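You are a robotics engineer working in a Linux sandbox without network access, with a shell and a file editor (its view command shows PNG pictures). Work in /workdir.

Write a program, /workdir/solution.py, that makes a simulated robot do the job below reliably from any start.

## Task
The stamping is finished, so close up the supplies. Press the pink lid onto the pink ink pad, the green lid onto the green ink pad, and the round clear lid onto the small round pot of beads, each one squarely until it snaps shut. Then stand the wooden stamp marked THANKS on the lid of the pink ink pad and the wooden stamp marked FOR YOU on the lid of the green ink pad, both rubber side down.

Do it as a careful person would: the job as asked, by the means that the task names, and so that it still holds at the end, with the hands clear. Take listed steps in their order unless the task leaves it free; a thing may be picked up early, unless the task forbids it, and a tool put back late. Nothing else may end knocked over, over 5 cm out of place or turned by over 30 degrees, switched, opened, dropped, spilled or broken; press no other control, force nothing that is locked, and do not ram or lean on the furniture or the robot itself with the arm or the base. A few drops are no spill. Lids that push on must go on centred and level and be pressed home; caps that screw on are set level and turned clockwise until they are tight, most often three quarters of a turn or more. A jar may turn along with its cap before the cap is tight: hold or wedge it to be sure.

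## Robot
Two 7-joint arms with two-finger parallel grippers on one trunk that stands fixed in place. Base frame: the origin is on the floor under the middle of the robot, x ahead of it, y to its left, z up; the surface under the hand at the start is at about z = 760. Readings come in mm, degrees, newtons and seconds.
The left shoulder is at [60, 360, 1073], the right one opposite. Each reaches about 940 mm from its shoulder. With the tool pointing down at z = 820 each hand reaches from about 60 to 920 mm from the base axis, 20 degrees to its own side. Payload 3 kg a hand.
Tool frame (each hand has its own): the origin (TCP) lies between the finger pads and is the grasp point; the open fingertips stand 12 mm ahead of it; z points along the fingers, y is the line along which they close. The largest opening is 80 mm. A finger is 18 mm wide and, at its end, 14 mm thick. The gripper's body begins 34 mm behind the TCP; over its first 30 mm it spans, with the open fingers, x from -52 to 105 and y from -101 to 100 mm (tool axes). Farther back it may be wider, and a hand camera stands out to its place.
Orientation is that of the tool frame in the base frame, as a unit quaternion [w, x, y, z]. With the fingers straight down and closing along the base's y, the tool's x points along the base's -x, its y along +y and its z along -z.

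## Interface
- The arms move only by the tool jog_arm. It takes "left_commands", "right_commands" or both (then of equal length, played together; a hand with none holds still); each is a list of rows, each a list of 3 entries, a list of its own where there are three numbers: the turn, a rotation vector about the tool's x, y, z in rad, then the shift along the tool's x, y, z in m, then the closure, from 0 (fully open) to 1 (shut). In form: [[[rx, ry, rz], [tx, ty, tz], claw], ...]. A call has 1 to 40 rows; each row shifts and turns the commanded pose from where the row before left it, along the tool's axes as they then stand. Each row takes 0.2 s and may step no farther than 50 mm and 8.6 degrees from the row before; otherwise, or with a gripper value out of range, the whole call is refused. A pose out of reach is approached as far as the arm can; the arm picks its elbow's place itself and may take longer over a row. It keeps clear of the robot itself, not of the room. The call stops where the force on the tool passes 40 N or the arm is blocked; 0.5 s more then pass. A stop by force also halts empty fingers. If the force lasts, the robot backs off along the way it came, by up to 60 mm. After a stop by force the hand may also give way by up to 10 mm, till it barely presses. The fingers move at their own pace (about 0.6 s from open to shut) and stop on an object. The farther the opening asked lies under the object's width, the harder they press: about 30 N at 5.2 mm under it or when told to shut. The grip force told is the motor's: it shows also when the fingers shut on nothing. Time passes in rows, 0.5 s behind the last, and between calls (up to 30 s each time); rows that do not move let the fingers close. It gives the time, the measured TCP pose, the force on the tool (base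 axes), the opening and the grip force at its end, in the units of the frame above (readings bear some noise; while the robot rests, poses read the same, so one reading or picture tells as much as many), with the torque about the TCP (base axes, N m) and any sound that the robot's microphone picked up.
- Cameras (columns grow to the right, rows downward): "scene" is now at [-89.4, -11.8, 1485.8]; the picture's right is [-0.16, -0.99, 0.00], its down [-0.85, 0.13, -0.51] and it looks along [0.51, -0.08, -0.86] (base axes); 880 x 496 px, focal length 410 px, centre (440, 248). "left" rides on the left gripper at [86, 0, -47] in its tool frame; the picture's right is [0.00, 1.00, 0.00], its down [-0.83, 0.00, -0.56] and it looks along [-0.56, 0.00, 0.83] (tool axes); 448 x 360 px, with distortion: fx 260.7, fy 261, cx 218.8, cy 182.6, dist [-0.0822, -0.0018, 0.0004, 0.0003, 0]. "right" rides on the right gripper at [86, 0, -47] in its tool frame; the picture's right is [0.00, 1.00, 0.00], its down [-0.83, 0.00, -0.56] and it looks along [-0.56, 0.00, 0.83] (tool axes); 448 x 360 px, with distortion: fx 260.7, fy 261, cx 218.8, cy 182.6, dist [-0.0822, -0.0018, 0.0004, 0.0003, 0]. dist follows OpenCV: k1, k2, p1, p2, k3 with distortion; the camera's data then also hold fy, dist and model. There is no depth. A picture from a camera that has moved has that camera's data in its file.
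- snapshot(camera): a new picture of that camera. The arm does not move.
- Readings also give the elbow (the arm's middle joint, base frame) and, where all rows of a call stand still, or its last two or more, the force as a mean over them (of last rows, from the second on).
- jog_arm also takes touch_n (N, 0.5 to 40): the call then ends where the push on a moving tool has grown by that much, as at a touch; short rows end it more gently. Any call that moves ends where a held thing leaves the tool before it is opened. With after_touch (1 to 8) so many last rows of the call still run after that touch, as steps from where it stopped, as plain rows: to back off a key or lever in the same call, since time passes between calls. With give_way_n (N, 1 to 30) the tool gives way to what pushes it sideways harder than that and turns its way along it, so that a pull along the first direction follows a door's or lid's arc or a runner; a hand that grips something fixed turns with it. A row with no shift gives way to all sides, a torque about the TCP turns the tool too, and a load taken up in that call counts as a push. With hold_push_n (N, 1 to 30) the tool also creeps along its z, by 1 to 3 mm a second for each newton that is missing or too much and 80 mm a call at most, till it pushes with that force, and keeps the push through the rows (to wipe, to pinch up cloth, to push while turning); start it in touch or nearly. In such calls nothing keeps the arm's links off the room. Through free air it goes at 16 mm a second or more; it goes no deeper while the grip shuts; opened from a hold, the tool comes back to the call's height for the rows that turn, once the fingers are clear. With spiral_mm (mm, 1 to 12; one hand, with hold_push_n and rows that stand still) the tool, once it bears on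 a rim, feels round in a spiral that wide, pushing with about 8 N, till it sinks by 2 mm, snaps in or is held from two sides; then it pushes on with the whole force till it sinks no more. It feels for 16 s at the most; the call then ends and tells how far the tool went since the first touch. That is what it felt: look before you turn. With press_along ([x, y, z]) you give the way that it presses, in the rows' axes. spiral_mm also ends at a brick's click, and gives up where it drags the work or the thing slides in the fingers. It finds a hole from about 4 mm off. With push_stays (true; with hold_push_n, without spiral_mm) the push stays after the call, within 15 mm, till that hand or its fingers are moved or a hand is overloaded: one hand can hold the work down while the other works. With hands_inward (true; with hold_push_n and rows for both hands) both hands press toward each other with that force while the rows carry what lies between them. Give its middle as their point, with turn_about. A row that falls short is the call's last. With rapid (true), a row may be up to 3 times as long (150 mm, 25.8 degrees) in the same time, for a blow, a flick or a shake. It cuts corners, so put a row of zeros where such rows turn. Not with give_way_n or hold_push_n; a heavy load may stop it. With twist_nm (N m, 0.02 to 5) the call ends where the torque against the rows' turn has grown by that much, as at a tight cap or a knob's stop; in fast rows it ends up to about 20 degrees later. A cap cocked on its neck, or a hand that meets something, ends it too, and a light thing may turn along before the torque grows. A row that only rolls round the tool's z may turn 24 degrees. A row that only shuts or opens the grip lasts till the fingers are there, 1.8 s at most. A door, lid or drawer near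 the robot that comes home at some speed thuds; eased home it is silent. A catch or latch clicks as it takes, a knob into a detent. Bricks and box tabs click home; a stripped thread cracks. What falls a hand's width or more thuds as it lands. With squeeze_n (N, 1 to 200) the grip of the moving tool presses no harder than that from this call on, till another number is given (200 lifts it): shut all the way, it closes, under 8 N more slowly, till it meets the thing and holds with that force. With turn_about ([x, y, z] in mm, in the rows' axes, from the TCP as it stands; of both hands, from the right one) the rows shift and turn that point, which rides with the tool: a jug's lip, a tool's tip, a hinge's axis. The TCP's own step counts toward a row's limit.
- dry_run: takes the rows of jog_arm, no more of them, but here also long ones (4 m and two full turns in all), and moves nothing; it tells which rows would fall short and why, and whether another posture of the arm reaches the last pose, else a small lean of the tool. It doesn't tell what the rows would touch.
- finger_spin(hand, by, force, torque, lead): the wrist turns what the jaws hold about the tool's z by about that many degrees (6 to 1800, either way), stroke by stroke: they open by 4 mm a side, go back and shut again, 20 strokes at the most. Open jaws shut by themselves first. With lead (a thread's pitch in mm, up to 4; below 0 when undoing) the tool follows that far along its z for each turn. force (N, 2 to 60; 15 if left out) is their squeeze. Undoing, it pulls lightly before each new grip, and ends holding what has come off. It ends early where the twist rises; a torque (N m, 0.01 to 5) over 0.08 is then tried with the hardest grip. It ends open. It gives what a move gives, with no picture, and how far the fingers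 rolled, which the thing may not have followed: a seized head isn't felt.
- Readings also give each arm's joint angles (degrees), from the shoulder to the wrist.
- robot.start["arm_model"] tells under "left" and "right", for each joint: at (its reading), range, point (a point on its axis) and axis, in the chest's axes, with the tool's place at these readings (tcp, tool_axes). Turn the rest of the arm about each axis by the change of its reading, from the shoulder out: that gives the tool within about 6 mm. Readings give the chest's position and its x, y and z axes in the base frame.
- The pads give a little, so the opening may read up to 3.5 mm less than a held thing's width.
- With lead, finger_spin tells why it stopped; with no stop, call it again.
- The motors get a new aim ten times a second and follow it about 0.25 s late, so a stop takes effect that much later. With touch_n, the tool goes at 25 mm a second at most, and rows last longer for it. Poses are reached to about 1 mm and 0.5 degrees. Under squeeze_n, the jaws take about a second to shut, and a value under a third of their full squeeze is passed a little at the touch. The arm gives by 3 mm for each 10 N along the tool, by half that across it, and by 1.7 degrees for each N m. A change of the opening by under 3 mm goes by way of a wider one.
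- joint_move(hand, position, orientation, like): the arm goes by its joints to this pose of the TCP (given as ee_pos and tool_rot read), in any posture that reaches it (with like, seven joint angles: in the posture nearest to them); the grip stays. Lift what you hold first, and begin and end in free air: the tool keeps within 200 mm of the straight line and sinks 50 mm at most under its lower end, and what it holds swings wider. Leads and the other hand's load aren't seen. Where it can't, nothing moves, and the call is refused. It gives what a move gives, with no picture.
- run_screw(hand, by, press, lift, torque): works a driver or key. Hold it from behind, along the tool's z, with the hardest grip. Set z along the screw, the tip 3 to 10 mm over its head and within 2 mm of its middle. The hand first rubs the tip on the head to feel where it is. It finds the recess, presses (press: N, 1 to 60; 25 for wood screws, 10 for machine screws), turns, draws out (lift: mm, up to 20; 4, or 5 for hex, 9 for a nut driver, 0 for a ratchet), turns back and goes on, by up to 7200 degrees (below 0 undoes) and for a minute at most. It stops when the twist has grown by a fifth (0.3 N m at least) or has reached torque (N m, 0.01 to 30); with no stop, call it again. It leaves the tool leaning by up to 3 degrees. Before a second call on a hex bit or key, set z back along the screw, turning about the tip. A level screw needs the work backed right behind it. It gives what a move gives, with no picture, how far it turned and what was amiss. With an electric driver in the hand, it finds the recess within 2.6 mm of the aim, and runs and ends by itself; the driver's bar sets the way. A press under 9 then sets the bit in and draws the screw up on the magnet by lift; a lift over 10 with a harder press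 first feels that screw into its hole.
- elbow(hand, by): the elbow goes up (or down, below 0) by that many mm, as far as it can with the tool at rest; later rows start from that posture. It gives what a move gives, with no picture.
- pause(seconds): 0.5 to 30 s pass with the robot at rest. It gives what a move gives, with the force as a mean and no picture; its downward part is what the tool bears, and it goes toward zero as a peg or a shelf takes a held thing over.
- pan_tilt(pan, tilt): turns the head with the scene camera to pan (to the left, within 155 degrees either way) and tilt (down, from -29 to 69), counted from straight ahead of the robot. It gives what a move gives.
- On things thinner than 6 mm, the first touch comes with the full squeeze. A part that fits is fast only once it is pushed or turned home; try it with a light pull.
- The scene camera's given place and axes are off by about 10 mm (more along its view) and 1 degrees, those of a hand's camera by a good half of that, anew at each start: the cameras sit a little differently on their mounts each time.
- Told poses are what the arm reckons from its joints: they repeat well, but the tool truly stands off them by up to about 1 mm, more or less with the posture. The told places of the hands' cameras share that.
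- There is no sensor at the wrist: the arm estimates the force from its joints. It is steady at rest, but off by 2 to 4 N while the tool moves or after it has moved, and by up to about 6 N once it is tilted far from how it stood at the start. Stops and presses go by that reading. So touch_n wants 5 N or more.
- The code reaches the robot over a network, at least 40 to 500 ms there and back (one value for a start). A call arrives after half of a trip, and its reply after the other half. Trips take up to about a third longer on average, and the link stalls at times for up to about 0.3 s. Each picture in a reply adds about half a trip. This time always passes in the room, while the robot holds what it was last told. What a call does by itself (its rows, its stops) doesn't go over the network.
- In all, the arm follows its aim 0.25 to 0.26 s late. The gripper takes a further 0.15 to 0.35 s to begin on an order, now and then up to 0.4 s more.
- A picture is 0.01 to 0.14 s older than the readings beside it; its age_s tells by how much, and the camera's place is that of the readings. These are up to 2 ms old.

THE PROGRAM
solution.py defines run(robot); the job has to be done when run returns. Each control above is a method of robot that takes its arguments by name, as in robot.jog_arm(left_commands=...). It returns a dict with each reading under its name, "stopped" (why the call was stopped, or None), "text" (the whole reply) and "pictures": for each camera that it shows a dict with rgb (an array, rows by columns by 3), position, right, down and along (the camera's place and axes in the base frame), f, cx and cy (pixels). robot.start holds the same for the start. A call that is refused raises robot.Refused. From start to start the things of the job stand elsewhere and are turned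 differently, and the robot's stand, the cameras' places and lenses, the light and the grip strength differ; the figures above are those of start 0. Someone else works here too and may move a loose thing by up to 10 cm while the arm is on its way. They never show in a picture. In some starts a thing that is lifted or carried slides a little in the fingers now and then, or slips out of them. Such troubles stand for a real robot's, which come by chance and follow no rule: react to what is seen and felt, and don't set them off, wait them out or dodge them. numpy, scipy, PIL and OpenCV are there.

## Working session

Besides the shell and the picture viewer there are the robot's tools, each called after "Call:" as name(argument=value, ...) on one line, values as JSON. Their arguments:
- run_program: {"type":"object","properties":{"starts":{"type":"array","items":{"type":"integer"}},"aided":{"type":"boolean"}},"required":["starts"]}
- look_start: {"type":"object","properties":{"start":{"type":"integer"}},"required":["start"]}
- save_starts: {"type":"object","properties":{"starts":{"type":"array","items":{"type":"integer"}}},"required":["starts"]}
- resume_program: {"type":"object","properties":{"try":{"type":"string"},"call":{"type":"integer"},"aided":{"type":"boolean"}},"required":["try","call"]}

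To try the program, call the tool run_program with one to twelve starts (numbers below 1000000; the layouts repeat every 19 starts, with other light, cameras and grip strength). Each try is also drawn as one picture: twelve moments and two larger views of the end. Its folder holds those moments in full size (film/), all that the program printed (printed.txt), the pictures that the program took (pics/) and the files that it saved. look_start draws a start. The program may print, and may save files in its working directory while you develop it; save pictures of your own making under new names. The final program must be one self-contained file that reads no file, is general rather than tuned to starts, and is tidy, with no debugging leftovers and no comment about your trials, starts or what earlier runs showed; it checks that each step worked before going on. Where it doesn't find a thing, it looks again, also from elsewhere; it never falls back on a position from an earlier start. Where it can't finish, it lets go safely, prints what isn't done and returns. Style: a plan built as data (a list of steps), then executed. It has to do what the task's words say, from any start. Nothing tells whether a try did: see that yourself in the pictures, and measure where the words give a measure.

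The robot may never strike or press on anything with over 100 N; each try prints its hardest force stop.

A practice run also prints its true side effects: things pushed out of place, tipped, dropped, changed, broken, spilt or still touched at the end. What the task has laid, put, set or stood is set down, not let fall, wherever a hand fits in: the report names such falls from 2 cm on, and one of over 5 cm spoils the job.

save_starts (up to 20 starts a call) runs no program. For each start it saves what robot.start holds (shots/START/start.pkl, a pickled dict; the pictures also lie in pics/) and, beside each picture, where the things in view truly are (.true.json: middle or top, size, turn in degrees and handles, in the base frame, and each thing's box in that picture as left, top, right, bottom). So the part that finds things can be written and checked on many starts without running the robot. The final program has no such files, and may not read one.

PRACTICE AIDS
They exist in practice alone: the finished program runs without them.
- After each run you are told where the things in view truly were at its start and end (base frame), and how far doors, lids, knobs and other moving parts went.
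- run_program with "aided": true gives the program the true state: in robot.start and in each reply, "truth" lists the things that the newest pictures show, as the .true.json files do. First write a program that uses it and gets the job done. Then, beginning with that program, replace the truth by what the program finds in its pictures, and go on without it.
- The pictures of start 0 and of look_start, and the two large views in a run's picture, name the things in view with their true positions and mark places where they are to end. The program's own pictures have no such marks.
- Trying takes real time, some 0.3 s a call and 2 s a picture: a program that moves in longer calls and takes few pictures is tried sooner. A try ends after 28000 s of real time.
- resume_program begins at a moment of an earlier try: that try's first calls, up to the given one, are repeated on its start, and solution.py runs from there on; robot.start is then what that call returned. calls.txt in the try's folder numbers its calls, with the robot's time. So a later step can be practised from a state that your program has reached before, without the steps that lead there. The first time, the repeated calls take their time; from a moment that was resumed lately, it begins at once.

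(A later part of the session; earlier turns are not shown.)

View /workdir/pics/m0.png

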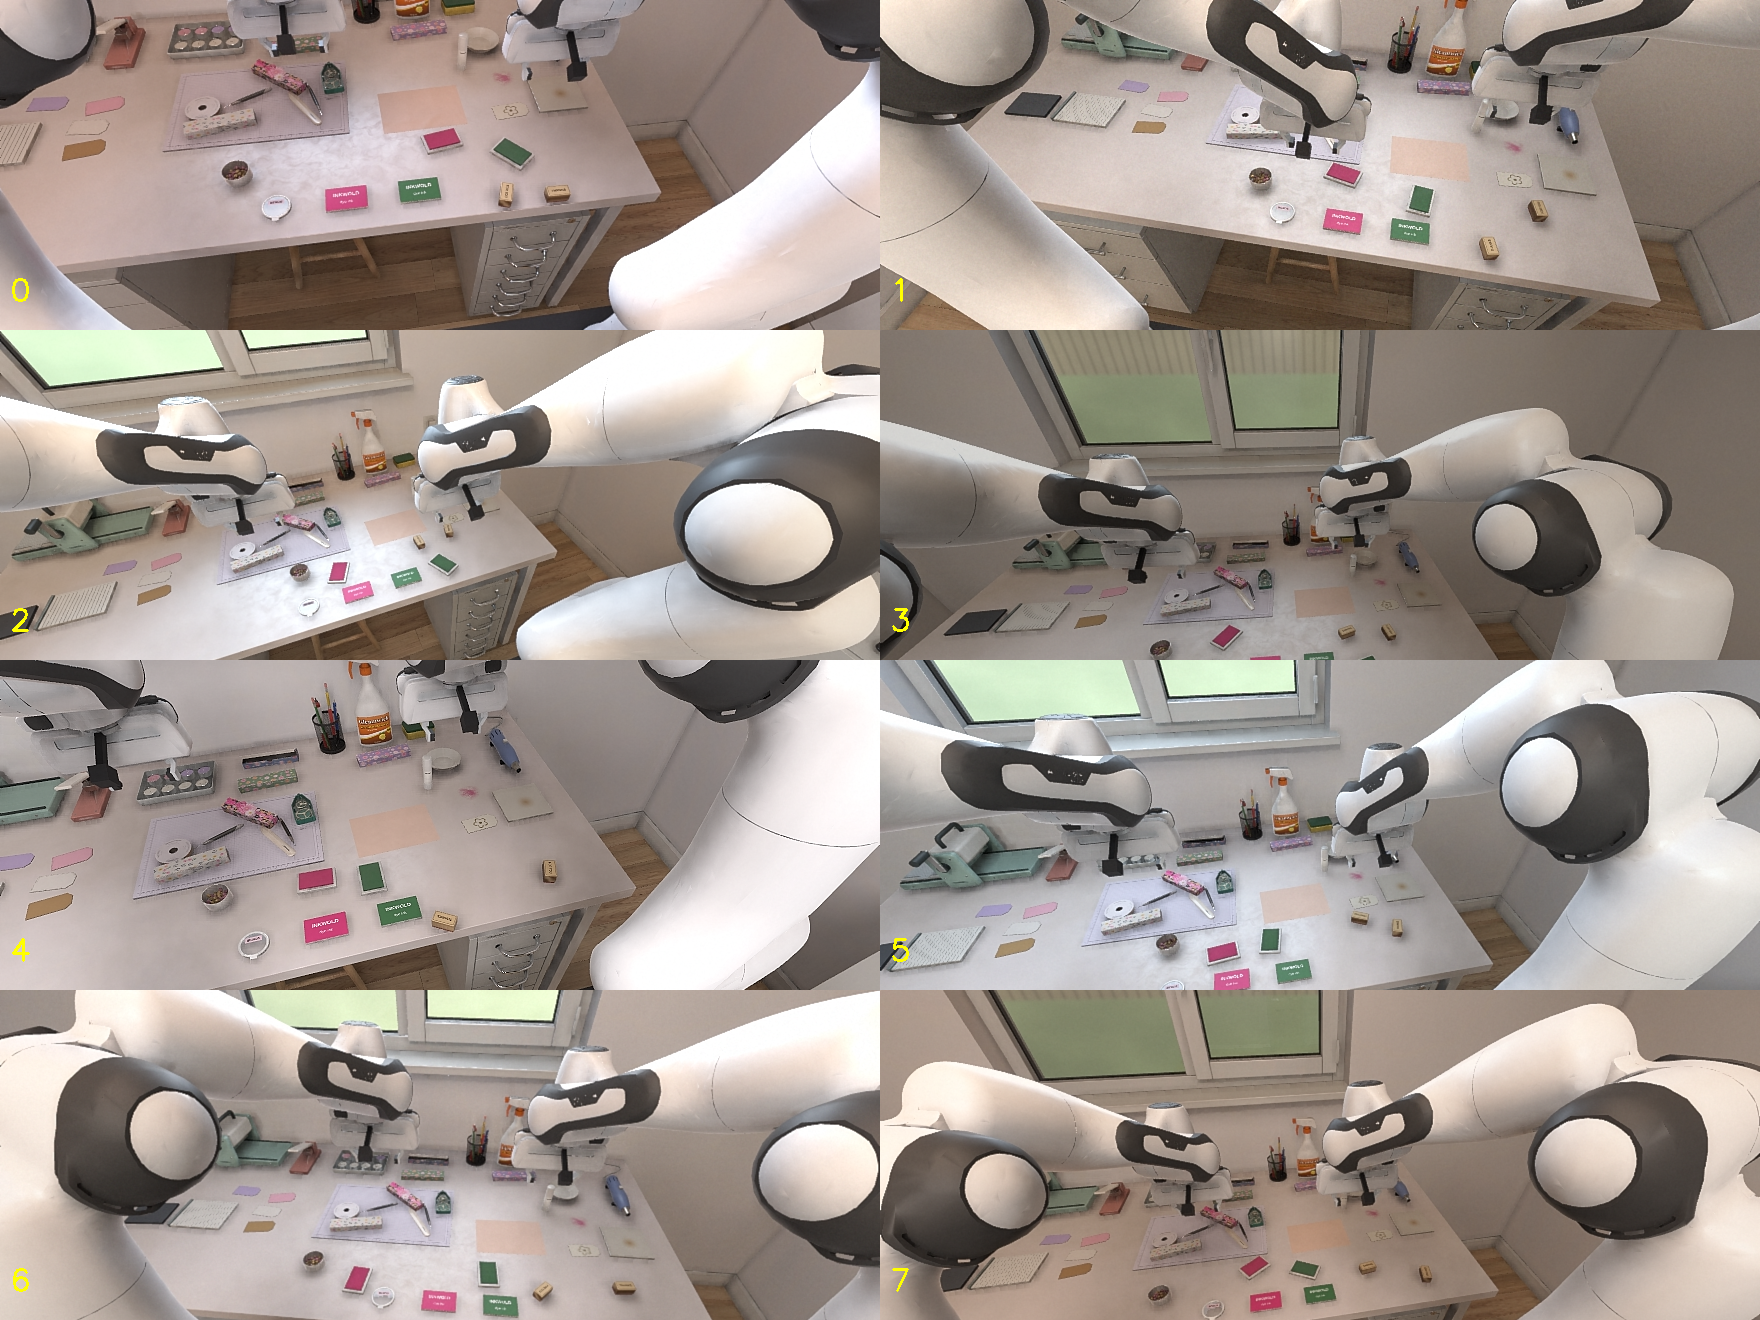

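View /workdir/pics/m8.png

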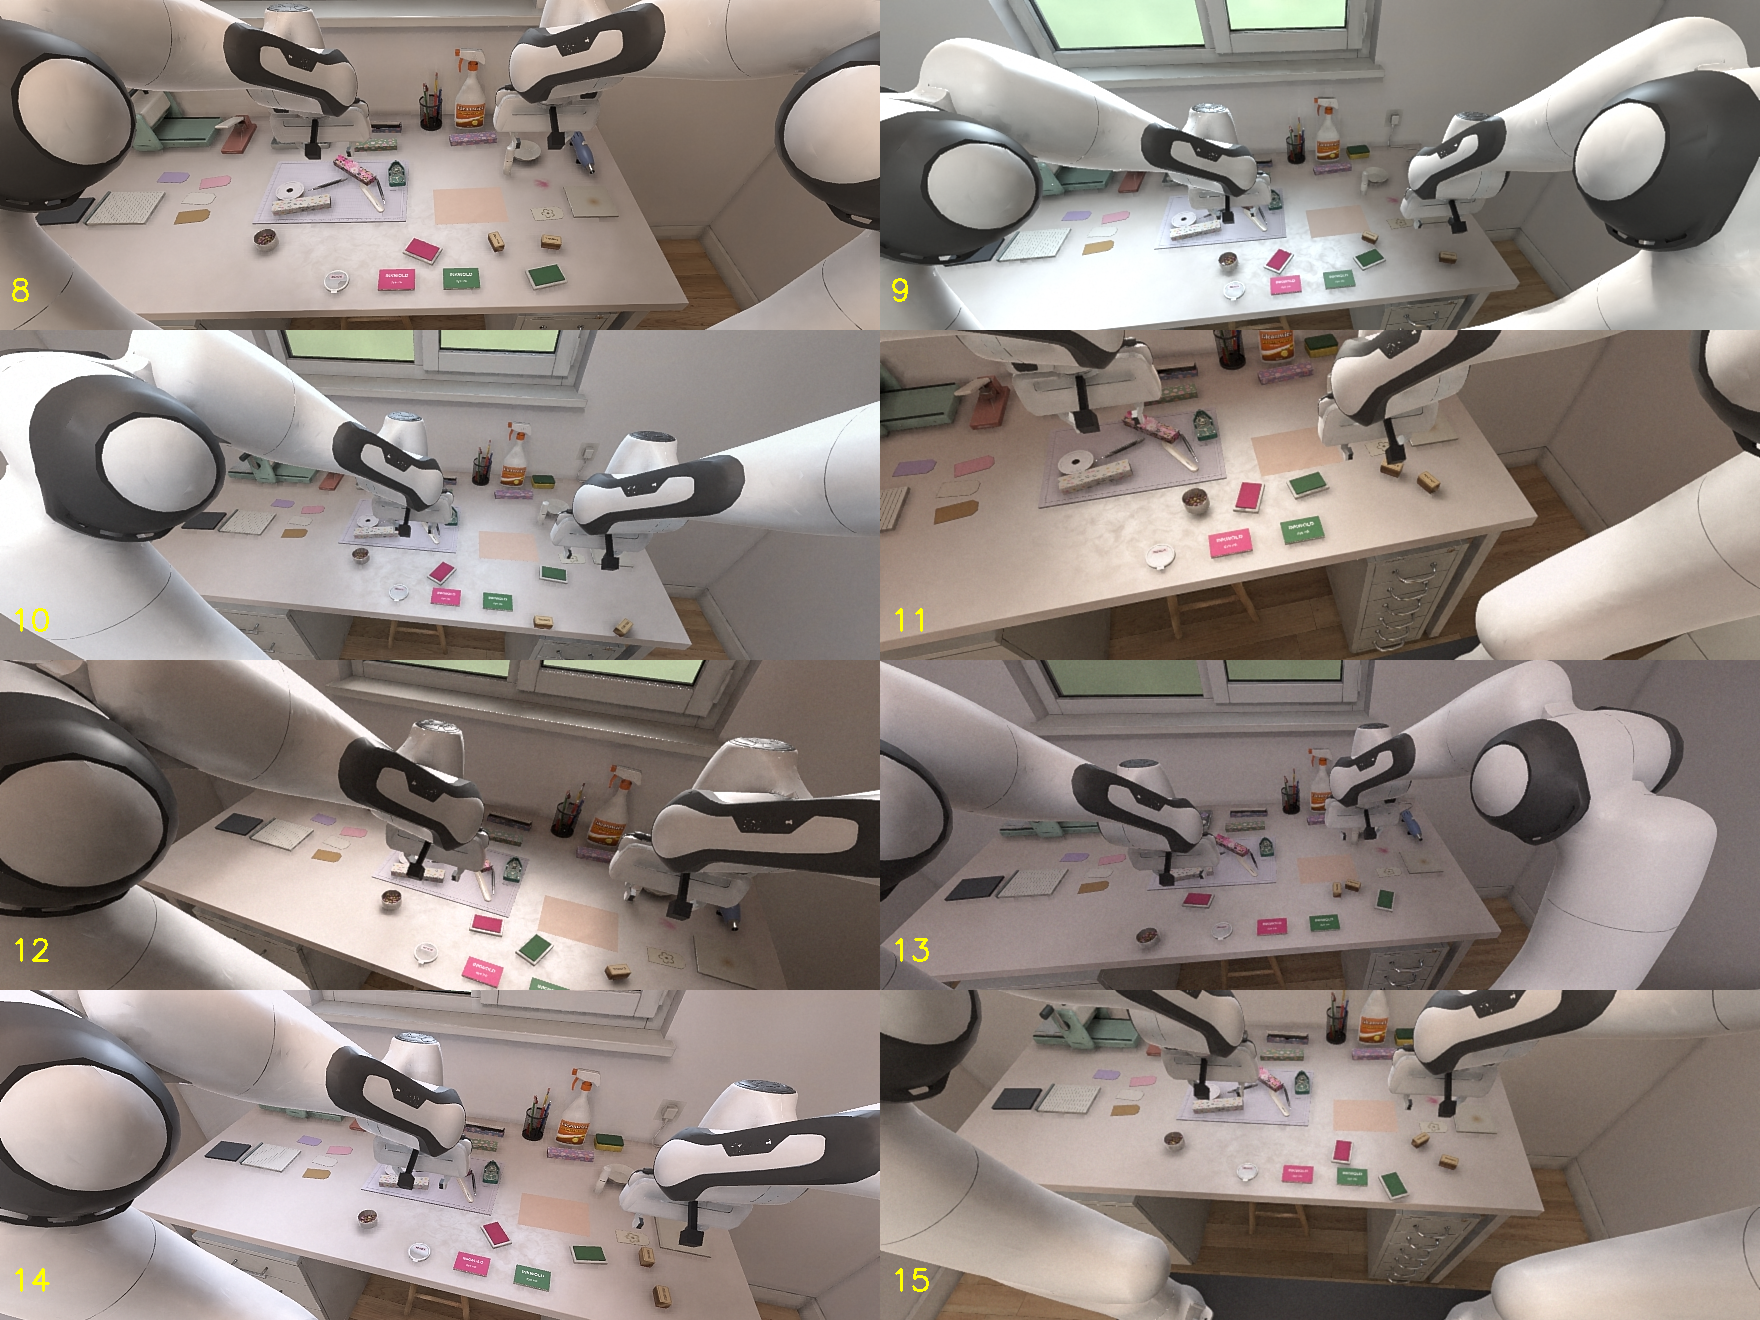

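```bash
mkdir -p /workdir/dev; cd /workdir; cat > dev/lib0.py <<'EOF'
import numpy as np, pickle
from scipy.spatial.transform import Rotation as Rot
def down(yaw,pitch=0,roll=0):
    return Rot.from_euler('z',yaw,degrees=True)*Rot.from_quat([0,1,0,0])*Rot.from_euler('yx',[pitch,roll],degrees=True)
class Rig:
    def __init__(s,robot):
        s.robot=robot; s.last=robot.start; s.claw={'left':0.,'right':0.}; s.log=[]
    def pose(s,h):
        w,x,y,z=s.last[h+'_tool_rot']
        return np.array(s.last[h+'_ee_pos']),Rot.from_quat([x,y,z,w])
    def rows(s,h,p,R,step=40,turn=8,still=0):
        p0,R0=s.pose(h); p=np.array(p,float)
        rv=(R0.inv()*R).as_rotvec()
        n=max(1,int(np.ceil(max(np.linalg.norm(p-p0)/step,np.degrees(np.linalg.norm(rv))/turn))))
        rows=[]
        for i in range(n):
            Ri=R0*Rot.from_rotvec(rv*i/n)
            rows.append([(rv/n).tolist(),(Ri.inv().apply((p-p0)/n)/1000).tolist(),s.claw[h]])
        return rows+[[[0,0,0],[0,0,0],s.claw[h]]]*still
    def jog(s,h,rows,**k):
        s.last=s.robot.jog_arm(**{h+'_commands':rows},**k); return s.last
    def move(s,h,p,R,step=40,turn=8,still=0,**k):
        s.jog(h,s.rows(h,p,R,step,turn,still),**k)
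        p1,R1=s.pose(h)
        print('move',h,np.round(p,1),'err',np.round(p1-p,2),np.round(np.degrees((R.inv()*R1).as_rotvec()),2),'F',s.last[h+'_force'],'w',s.last[h+'_width'],s.last['stopped'],'t',s.last['clock'],list(s.last['pictures']))
        return s.last
    def snap(s,cam,tag=''):
        r=s.robot.snapshot(camera=cam)
        s.log.append((tag,cam,r,{k:v for k,v in s.last.items() if k!='pictures'}))
        return r
    def save(s):
        pickle.dump(s.log,open('log.pkl','wb'))
EOF
cat dev/lib0.py - > solution.py <<'EOF'
def run(robot):
    g=Rig(robot)
    print(robot.start['truth'])
    r=robot.pan_tilt(pan=0,tilt=52); print(r['text']); print(r.keys(), list(r['pictures']))
    T={'pinkpad':('right',621,-133),'greenpad':('right',557,-291),'s1':('right',421,-357),'s2':('right',434,-245),'greenlid':('right',480,-60),'pot':('left',577,336),'potlid':('left',477,250),'pinklid':('left',480,100)}
    first=True
    for k,(h,x,y) in T.items():
        if k=='pot': g.move('right',[500,-330,980],down(0))
        r=g.move(h,[x,y,850],down(0))
        if first: print(r['text'])
        r=g.snap(h,k)
        if first: print(r['text'], r.keys(), r.get('truth'))
        first=False
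        R=down(0,34)
        c=np.array([x,y,900.])
        g.move(h,c-R.apply([86,0,-47]),R,still=1)
        g.snap(h,k+'_top')
        g.move(h,[x,y,830],down(40),still=2)
        g.snap(h,k+'_40')
    g.save()
EOF
```

```text
(no output)
```

Call:
run_program(starts=[0], aided=true)

```text
start 0: the program ran to its end; ended at 59 s after 50 calls; force stops 0; side effects: none; picture: runs/002_start0/film.png
truly, at the start (base frame, mm): ink pad middle [621.0, -133.0, 767.0], turned 100.0 degrees; ink pad middle [557.0, -291.0, 767.0], turned -139.0 degrees; bead pot middle [577.0, 336.0, 773.0], turned -51.0 degrees; rubber stamp middle [421.0, -357.0, 773.0], turned -92.0 degrees; ink pad lid middle [480.0, 100.0, 764.0], turned -90.0 degrees; rubber stamp middle [434.0, -245.0, 773.0], turned 161.0 degrees; ink pad lid middle [480.0, -60.0, 764.0], turned -90.0 degrees; bone folder middle [779.0, 193.0, 768.0], turned -148.0 degrees; ball stylus middle [809.0, 168.0, 770.0], turned -164.0 degrees; powdered tag middle [705.0, -325.0, 761.0], turned -85.0 degrees; tape runner middle [885.0, 122.0, 773.0], turned 6.0 degrees; grid pad middle [820.0, 302.0, 762.0], turned -90.0 degrees; heat tile middle [750.0, -460.0, 763.0], turned -90.0 degrees; bead pot lid middle [477.0, 250.0, 763.0], turned -90.0 degrees; paper piercer middle [832.0, 334.0, 770.0], turned -64.0 degrees; finished gift middle [896.0, 258.0, 782.0], turned -132.0 degrees
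truly, at the end (base frame, mm): ink pad middle [621.0, -133.0, 767.0], turned 100.0 degrees; ink pad middle [557.0, -291.0, 767.0], turned -139.0 degrees; bead pot middle [577.0, 336.0, 773.0], turned -51.0 degrees; rubber stamp middle [421.0, -357.0, 773.0], turned -92.0 degrees; ink pad lid middle [480.0, 100.0, 764.0], turned -90.0 degrees; rubber stamp middle [434.0, -245.0, 773.0], turned 161.0 degrees; ink pad lid middle [480.0, -60.0, 764.0], turned -90.0 degrees; bead pot lid middle [477.0, 250.0, 763.0], turned -90.0 degrees; powdered tag middle [705.0, -325.0, 761.0], turned -85.0 degrees; bone folder middle [779.0, 193.0, 768.0], turned -148.0 degrees; peach paper sheet middle [745.0, -100.0, 760.0], its own corners [[667.0, 2.0, 761.0], [675.0, -208.0, 760.0], [823.0, -203.0, 760.0], [815.0, 7.0, 760.0]], 100% lying open; ball stylus middle [809.0, 168.0, 770.0], turned -164.0 degrees; heat tile middle [750.0, -460.0, 763.0], turned -90.0 degrees; flowered gift box lid middle [739.0, 388.0, 784.0], turned to -0.0 degrees (shut 0.0, open 135.0); flowered gift box middle [741.0, 388.0, 774.0], turned -79.0 degrees; tape runner middle [885.0, 122.0, 773.0], turned 6.0 degrees
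truly, parts that move: flowered gift box lid turns from 0 (shut) to 135 (open) degrees: -0 at the start, -0 to -0 on the way, -0 at the end; top small drawer cabinet drawer slides from 0 (shut) to 315 (open) mm: 0 at the start, 0 to 0 on the way, 0 at the end
 [-0.7  0.2 -0.3] [-0.29  0.14  0.12] F [0.4, 0.1, -0.8] w 80.0 None t 8.0 []
move right [ 557 -291  850] err [-0.3  0.1 -0.4] [-0.11 -0.46  0.34] F [-0.5, 0.1, -1.2] w 80.0 None t 9.9 []
move right [ 602.  -291.   812.9] err [-0.02  0.2   0.46] [ 0.11 -0.03  0.03] F [-0.8, 2.9, -0.5] w 80.0 None t 11.9 []
move right [ 557 -291  830] err [0.  0.4 0.4] [ 0.03  0.25 -0.35] F [0.0, 0.6, -0.9] w 80.0 None t 14.6 []
move right [ 421 -357  850] err [ 0.2 -0.5 -1.2] [-0.34 -0.11  0.34] F [-0.5, -0.2, -0.8] w 80.0 None t 16.6 []
move right [ 466.  -357.   812.9] err [-0.02  0.3   0.16] [ 0.4   0.08 -0.12] F [-0.5, 2.4, -1.2] w 80.0 None t 18.7 []
move right [ 421 -357  830] err [ 0.1  0.  -0.2] [ 0.04 -0.11 -0.13] F [-0.2, 1.2, -0.7] w 80.0 None t 21.6 []
move right [ 434 -245  850] err [0.2 0.4 0.6] [-0.11  0.23  0.34] F [0.1, 0.3, -1.4] w 80.0 None t 23.6 []
move right [ 479.  -245.   812.9] err [-0.72 -1.   -0.14] [-0.08 -0.17 -0.14] F [-0.9, 2.6, -1.0] w 80.0 None t 25.7 []
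move right [ 434 -245  830] err [0.5 0.7 0.8] [0.22 0.08 0.01] F [-1.0, 0.8, -0.1] w 80.0 None t 28.4 []
move right [480 -60 850] err [-0.5 -0.9 -1. ] [-0.23  0.23 -0.34] F [-0.9, 0.2, -1.2] w 80.0 None t 31.0 []
move right [525.  -60.  812.9] err [0.88 1.   0.16] [ 0.19 -0.17  0.18] F [-0.3, 2.3, -0.8] w 80.0 None t 33.8 []
move right [480 -60 830] err [-0.4 -0.1  0.7] [ 0.04 -0.11  0.23] F [0.5, -0.2, -0.8] w 80.0 None t 36.5 []
move right [ 500 -330  980] err [ 0.4 -0.6 -0.4] [-0.46  0.34  0.11] F [0.2, 0.2, 0.3] w 80.0 None t 39.0 []
move left [577 336 850] err [-0.1  0.4  0.8] [ 0.11 -0.11  0.11] F [-0.2, -0.8, 0.7] w 80.0 None t 41.0 []
move left [622.  336.  812.9] err [-0.12 -0.4  -0.34] [ 0.03 -0.03 -0.11] F [2.6, -0.3, 3.0] w 80.0 None t 43.1 []
move left [577 336 830] err [ 0.5  0.  -0.1] [-0.16  0.43  0.01] F [1.7, -0.6, 0.0] w 80.0 None t 45.8 []
move left [477 250 850] err [-0.5  0.3 -0.9] [-0.34 -0.57  0.11] F [1.0, -1.5, -0.2] w 80.0 None t 47.7 []
move left [522.  250.  812.9] err [-0.62  0.    0.06] [ 0.18  0.19 -0.19] F [1.5, 0.4, 1.5] w 80.0 None t 49.8 []
move left [477 250 830] err [0.5 0.1 0.2] [0.07 0.15 0.01] F [1.1, 0.2, 1.1] w 80.0 None t 52.4 []
move left [480 100 850] err [-0.7  0.4 -0.5] [-0.34  0.23  0.34] F [0.9, 1.3, -0.5] w 80.0 None t 54.3 []
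move left [525.  100.  812.9] err [0.18 0.1  0.26] [ 0.32 -0.39 -0.26] F [1.7, 0.0, 1.6] w 80.0 None t 56.4 []
move left [480 100 830] err [ 0.2 -1.  -0.1] [-0.19  0.18  0.27] F [0.5, -0.3, 0.4] w 80.0 None t 59.0 []
```

```bash
cd /workdir; ls runs runs/002_start0 runs/002_start0/pics | head -120; cut -c1-600 runs/002_start0/printed.txt | head -90; head runs/002_start0/calls.txt
```

```text
runs:
002_start0

runs/002_start0:
calls.txt
film
film.png
log.pkl
pics
printed.txt
solution.py

runs/002_start0/pics:
000_left.json
000_left.png
000_right.json
000_right.png
000_scene.json
000_scene.png
003_right.json
003_right.png
006_right.json
006_right.png
008_right.json
008_right.png
010_right.json
010_right.png
013_right.json
013_right.png
015_right.json
015_right.png
017_right.json
017_right.png
020_right.json
020_right.png
022_right.json
022_right.png
024_right.json
024_right.png
027_right.json
027_right.png
029_right.json
029_right.png
032_right.json
032_right.png
034_right.json
034_right.png
037_right.json
037_right.png
040_left.json
040_left.png
043_left.json
043_left.png
045_left.json
045_left.png
047_left.json
047_left.png
050_left.json
050_left.png
052_left.json
052_left.png
054_left.json
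054_left.png
057_left.json
057_left.png
059_left.json
059_left.png
[{'name': 'ink pad', 'centre': [621.0, -133.0, 767.0], 'size': [90.0, 60.0, 14.0], 'yaw': 100.0, 'tilt': 0, 'foot_top_z': [760.0, 774.0]}, {'name': 'ink pad', 'centre': [557.0, -291.0, 767.0], 'size': [90.0, 60.0, 14.0], 'yaw': -139.0, 'tilt': 0, 'foot_top_z': [760.0, 774.0]}, {'name': 'bead pot', 'centre': [577.0, 336.0, 773.0], 'size': [59.0, 59.0, 26.0], 'yaw': -51.0, 'tilt': 0, 'foot_top_z': [760.0, 786.0]}, {'name': 'rubber stamp', 'centre': [421.0, -357.0, 773.0], 'size': [50.0, 28.0, 26.0], 'yaw': -92.0, 'tilt': 0, 'foot_top_z': [760.0, 786.0]}, {'name': 'ink pad lid', 'centre': [480.0,
clock: 1.2
left_ee_pos: [683.4, 143.7, 990.4]
left_tool_rot: [0.0, 0.0, 1.0, 0.0]
left_force: [0.1, 0.0, -0.1]
left_torque: [0.02, -0.03, 0.02]
left_width: 80.0
left_finger_force: 0.0
left_joint angles: [15.5, 23.6, 4.1, 98.2, -1.9, 58.2, 20.3]
left_elbow: [253.1, 299.9, 1329.9]
right_ee_pos: [560.9, -331.8, 980.7]
right_tool_rot: [0.0, 0.0, 1.0, 0.0]
right_force: [-0.2, -0.1, 0.0]
right_torque: [0.02, -0.01, -0.02]
right_width: 80.0
right_finger_force: 0.1
right_joint angles: [2.4, -0.9, 0.8, 134.1, 0.0, 46.8, 3.2]
right_elbow: [137.0, -355.9, 1390.0]
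chest position: [-0.1, 0.1, 1073.0]
chest axes: [[1.0, 0.0, 0.0], [0.0, 1.0, 0.0], [0.0, 0.0, 1.0]]
head pan, tilt: [-0.1, 52.1]
dict_keys(['stopped', 'text', 'clock', 'left_ee_pos', 'left_tool_rot', 'left_force', 'left_torque', 'left_width', 'left_finger_force', 'left_joint angles', 'left_elbow', 'right_ee_pos', 'right_tool_rot', 'right_force', 'right_torque', 'right_width', 'right_finger_force', 'right_joint angles', 'right_elbow', 'chest position', 'chest axes', 'head pan, tilt', 'truth', 'pictures']) []
move right [ 621 -133  850] err [-0.1 -0.6 -0.2] [0.11 0.11 0.11] F [0.5, -0.3, 0.0] w 80.0 None t 3.3 []
clock: 3.3
left_ee_pos: [683.3, 143.5, 990.6]
left_tool_rot: [0.0, 0.001, 1.0, 0.0]
left_force: [0.2, -0.2, -0.5]
left_torque: [0.02, 0.09, 0.03]
left_width: 80.0
left_finger_force: 0.1
left_joint angles: [15.5, 23.6, 4.1, 98.2, -1.9, 58.2, 20.3]
left_elbow: [253.1, 299.9, 1329.9]
right_ee_pos: [620.9, -133.6, 849.8]
right_tool_rot: [-0.001, 0.001, 1.0, -0.001]
right_force: [0.5, -0.3, 0.0]
right_torque: [0.11, -0.07, -0.07]
right_width: 80.0
right_finger_force: 0.0
right_joint angles: [15.7, 28.0, 6.4, 115.1, -5.1, 37.3, 25.5]
right_elbow: [269.9, -291.1, 1313.9]
right joints allow a turn about the tool's z of: [130.0, -260.0]
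chest position: [-0.2, -0.0, 1073.0]
chest axes: [[1.0, 0.0001, 0.0001], [-0.0001, 1.0, 0.0001], [-0.0001, -0.0001, 1.0]]
head pan, tilt: [-0.1, 52.1]
taken dict_keys(['stopped', 'text', 'taken', 'truth', 'pictures']) [{'name': 'ink pad', 'centre': [621.0, -133.0, 767.0], 'size': [90.0, 60.0, 14.0], 'yaw': 100.0, 'tilt': 0, 'foot_top_z': [760.0, 774.0]}, {'name': 'ink pad', 'centre': [557.0, -291.0, 767.0], 'size': [90.0, 60.0, 14.0], 'yaw': -139.0, 'tilt': 0, 'foot_top_z': [760.0, 774.0]}, {'name': 'bead pot', 'centre': [577.0, 336.0, 773.0], 'size': [59.0, 59.0, 26.0], 'yaw': -51.0, 'tilt': 0, 'foot_top_z': [760.0, 786.0]}, {'name': 'rubber stamp', 'centre': [421.0, -357.0, 773.0], 'size': [50.0, 28.0, 26.0], 'yaw': -92.0, 'tilt': 0, 'foot
move right [ 666.  -133.   812.9] err [0.38 0.2  0.36] [ 0.18 -0.06 -0.19] F [0.1, 1.3, 0.1] w 80.0 None t 5.3 []
move right [ 621 -133  830] err [-0.7  0.2 -0.3] [-0.29  0.14  0.12] F [0.4, 0.1, -0.8] w 80.0 None t 8.0 []
move right [ 557 -291  850] err [-0.3  0.1 -0.4] [-0.11 -0.46  0.34] F [-0.5, 0.1, -1.2] w 80.0 None t 9.9 []
move right [ 602.  -291.   812.9] err [-0.02  0.2   0.46] [ 0.11 -0.03  0.03] F [-0.8, 2.9, -0.5] w 80.0 None t 11.9 []
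move right [ 557 -291  830] err [0.  0.4 0.4] [ 0.03  0.25 -0.35] F [0.0, 0.6, -0.9] w 80.0 None t 14.6 []
move right [ 421 -357  850] err [ 0.2 -0.5 -1.2] [-0.34 -0.11  0.34] F [-0.5, -0.2, -0.8] w 80.0 None t 16.6 []
move right [ 466.  -357.   812.9] err [-0.02  0.3   0.16] [ 0.4   0.08 -0.12] F [-0.5, 2.4, -1.2] w 80.0 None t 18.7 []
move right [ 421 -357  830] err [ 0.1  0.  -0.2] [ 0.04 -0.11 -0.13] F [-0.2, 1.2, -0.7] w 80.0 None t 21.6 []
move right [ 434 -245  850] err [0.2 0.4 0.6] [-0.11  0.23  0.34] F [0.1, 0.3, -1.4] w 80.0 None t 23.6 []
move right [ 479.  -245.   812.9] err [-0.72 -1.   -0.14] [-0.08 -0.17 -0.14] F [-0.9, 2.6, -1.0] w 80.0 None t 25.7 []
move right [ 434 -245  830] err [0.5 0.7 0.8] [0.22 0.08 0.01] F [-1.0, 0.8, -0.1] w 80.0 None t 28.4 []
move right [480 -60 850] err [-0.5 -0.9 -1. ] [-0.23  0.23 -0.34] F [-0.9, 0.2, -1.2] w 80.0 None t 31.0 []
move right [525.  -60.  812.9] err [0.88 1.   0.16] [ 0.19 -0.17  0.18] F [-0.3, 2.3, -0.8] w 80.0 None t 33.8 []
move right [480 -60 830] err [-0.4 -0.1  0.7] [ 0.04 -0.11  0.23] F [0.5, -0.2, -0.8] w 80.0 None t 36.5 []
move right [ 500 -330  980] err [ 0.4 -0.6 -0.4] [-0.46  0.34  0.11] F [0.2, 0.2, 0.3] w 80.0 None t 39.0 []
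move left [577 336 850] err [-0.1  0.4  0.8] [ 0.11 -0.11  0.11] F [-0.2, -0.8, 0.7] w 80.0 None t 41.0 []
move left [622.  336.  812.9] err [-0.12 -0.4  -0.34] [ 0.03 -0.03 -0.11] F [2.6, -0.3, 3.0] w 80.0 None t 43.1 []
move left [577 336 830] err [ 0.5  0.  -0.1] [-0.16  0.43  0.01] F [1.7, -0.6, 0.0] w 80.0 None t 45.8 []
move left [477 250 850] err [-0.5  0.3 -0.9] [-0.34 -0.57  0.11] F [1.0, -1.5, -0.2] w 80.0 None t 47.7 []
move left [522.  250.  812.9] err [-0.62  0.    0.06] [ 0.18  0.19 -0.19] F [1.5, 0.4, 1.5] w 80.0 None t 49.8 []
move left [477 250 830] err [0.5 0.1 0.2] [0.07 0.15 0.01] F [1.1, 0.2, 1.1] w 80.0 None t 52.4 []
move left [480 100 850] err [-0.7  0.4 -0.5] [-0.34  0.23  0.34] F [0.9, 1.3, -0.5] w 80.0 None t 54.3 []
move left [525.  100.  812.9] err [0.18 0.1  0.26] [ 0.32 -0.39 -0.26] F [1.7, 0.0, 1.6] w 80.0 None t 56.4 []
move left [480 100 830] err [ 0.2 -1.  -0.1] [-0.19  0.18  0.27] F [0.5, -0.3, 0.4] w 80.0 None t 59.0 []
1 1.2 s pan_tilt
2 3.3 s jog_arm
3 3.4 s snapshot
4 5.3 s jog_arm
5 5.5 s snapshot
6 8.0 s jog_arm
7 8.2 s snapshot
8 9.9 s jog_arm
9 10.0 s snapshot
10 11.9 s jog_arm
```

```bash
cd /workdir; cat > dev/mont.py <<'EOF'
import cv2,numpy as np
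def mont(ims,cols,path,scale=1):
    ims=[cv2.resize(i,None,fx=scale,fy=scale,interpolation=cv2.INTER_CUBIC if scale>1 else cv2.INTER_AREA) for i in ims]
    ims=[i if i.ndim==3 else np.dstack([i]*3) for i in ims]
    while len(ims)%cols: ims.append(ims[0]*0)
    cv2.imwrite(path,np.vstack([np.hstack(ims[i:i+cols]) for i in range(0,len(ims),cols)])[...,::-1])
EOF
python3 -c "
import sys;sys.path.insert(0,'dev')
from mont import *
import pickle
L=pickle.load(open('runs/002_start0/log.pkl','rb'))
ims=[r['pictures'][c]['rgb'] for t,c,r,s in L]
mont(ims[:12],3,'pics/a.png',1.3);mont(ims[12:],3,'pics/b.png',1.3)
from scipy.spatial.transform import Rotation as Rot
for t,c,r,s in L:
    P=r['pictures'][c]; w,x,y,z=s[c+'_tool_rot']; R=Rot.from_quat([x,y,z,w]); p=np.array(s[c+'_ee_pos'])
    Rc=Rot.from_matrix(np.array([P['right'],P['down'],P['along']]).T)
    print(t,R.inv().apply(P['position']-p).round(2),(R.inv()*Rc).as_euler('ZXY',degrees=True).round(2),P['age_s'])
"
```

```text
pinkpad [ 86.5    0.63 -47.63] [ 90.01 -34.28   0.18] 0.111
pinkpad_top [ 86.35   0.14 -47.  ] [ 8.998e+01 -3.431e+01  5.000e-02] 0.107
pinkpad_40 [ 86.18   0.48 -46.99] [ 9.005e+01 -3.441e+01  7.000e-02] 0.092
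greenpad [ 86.12  -0.22 -47.99] [ 8.994e+01 -3.424e+01 -2.000e-02] 0.121
greenpad_top [ 86.07   0.16 -47.4 ] [ 8.990e+01 -3.421e+01  4.000e-02] 0.108
greenpad_40 [ 8.599e+01  2.000e-02 -4.752e+01] [ 90.07 -34.3    0.13] 0.105
s1 [ 86.01   0.27 -47.97] [ 8.992e+01 -3.415e+01 -1.000e-02] 0.112
s1_top [ 86.41   0.25 -47.43] [ 90.1  -34.23   0.18] 0.095
s1_40 [ 86.03   0.37 -47.76] [ 90.14 -34.22   0.19] 0.093
s2 [ 8.619e+01 -2.000e-02 -4.776e+01] [ 89.94 -34.27   0.22] 0.113
s2_top [ 86.37   0.48 -47.33] [ 9.003e+01 -3.429e+01  7.000e-02] 0.119
s2_40 [ 86.08   0.44 -47.58] [ 90.07 -34.3    0.1 ] 0.117
greenlid [ 86.19   0.21 -47.96] [ 9.004e+01 -3.423e+01  6.000e-02] 0.118
greenlid_top [ 8.626e+01  8.000e-02 -4.753e+01] [ 8.999e+01 -3.416e+01  7.000e-02] 0.119
greenlid_40 [ 85.95   0.54 -47.76] [ 90.1  -34.23   0.19] 0.123
pot [ 86.91   0.73 -48.28] [ 90.04 -34.16   0.2 ] 0.118
pot_top [ 87.26   0.44 -47.2 ] [ 9.004e+01 -3.420e+01  6.000e-02] 0.115
pot_40 [ 86.49   1.23 -47.65] [ 9.002e+01 -3.435e+01  5.000e-02] 0.099
potlid [ 86.52  -0.19 -48.27] [ 8.988e+01 -3.416e+01  8.000e-02] 0.112
potlid_top [ 87.03   0.93 -47.51] [ 90.22 -34.14   0.21] 0.129
potlid_40 [ 86.61   1.09 -48.08] [ 9.005e+01 -3.429e+01  5.000e-02] 0.126
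pinklid [ 87.29  -0.34 -47.85] [ 8.989e+01 -3.426e+01 -1.000e-02] 0.099
pinklid_top [ 87.24   0.34 -47.08] [ 8.999e+01 -3.425e+01  2.000e-02] 0.129
pinklid_40 [ 86.57   0.99 -48.03] [ 90.1  -34.3    0.14] 0.117
```

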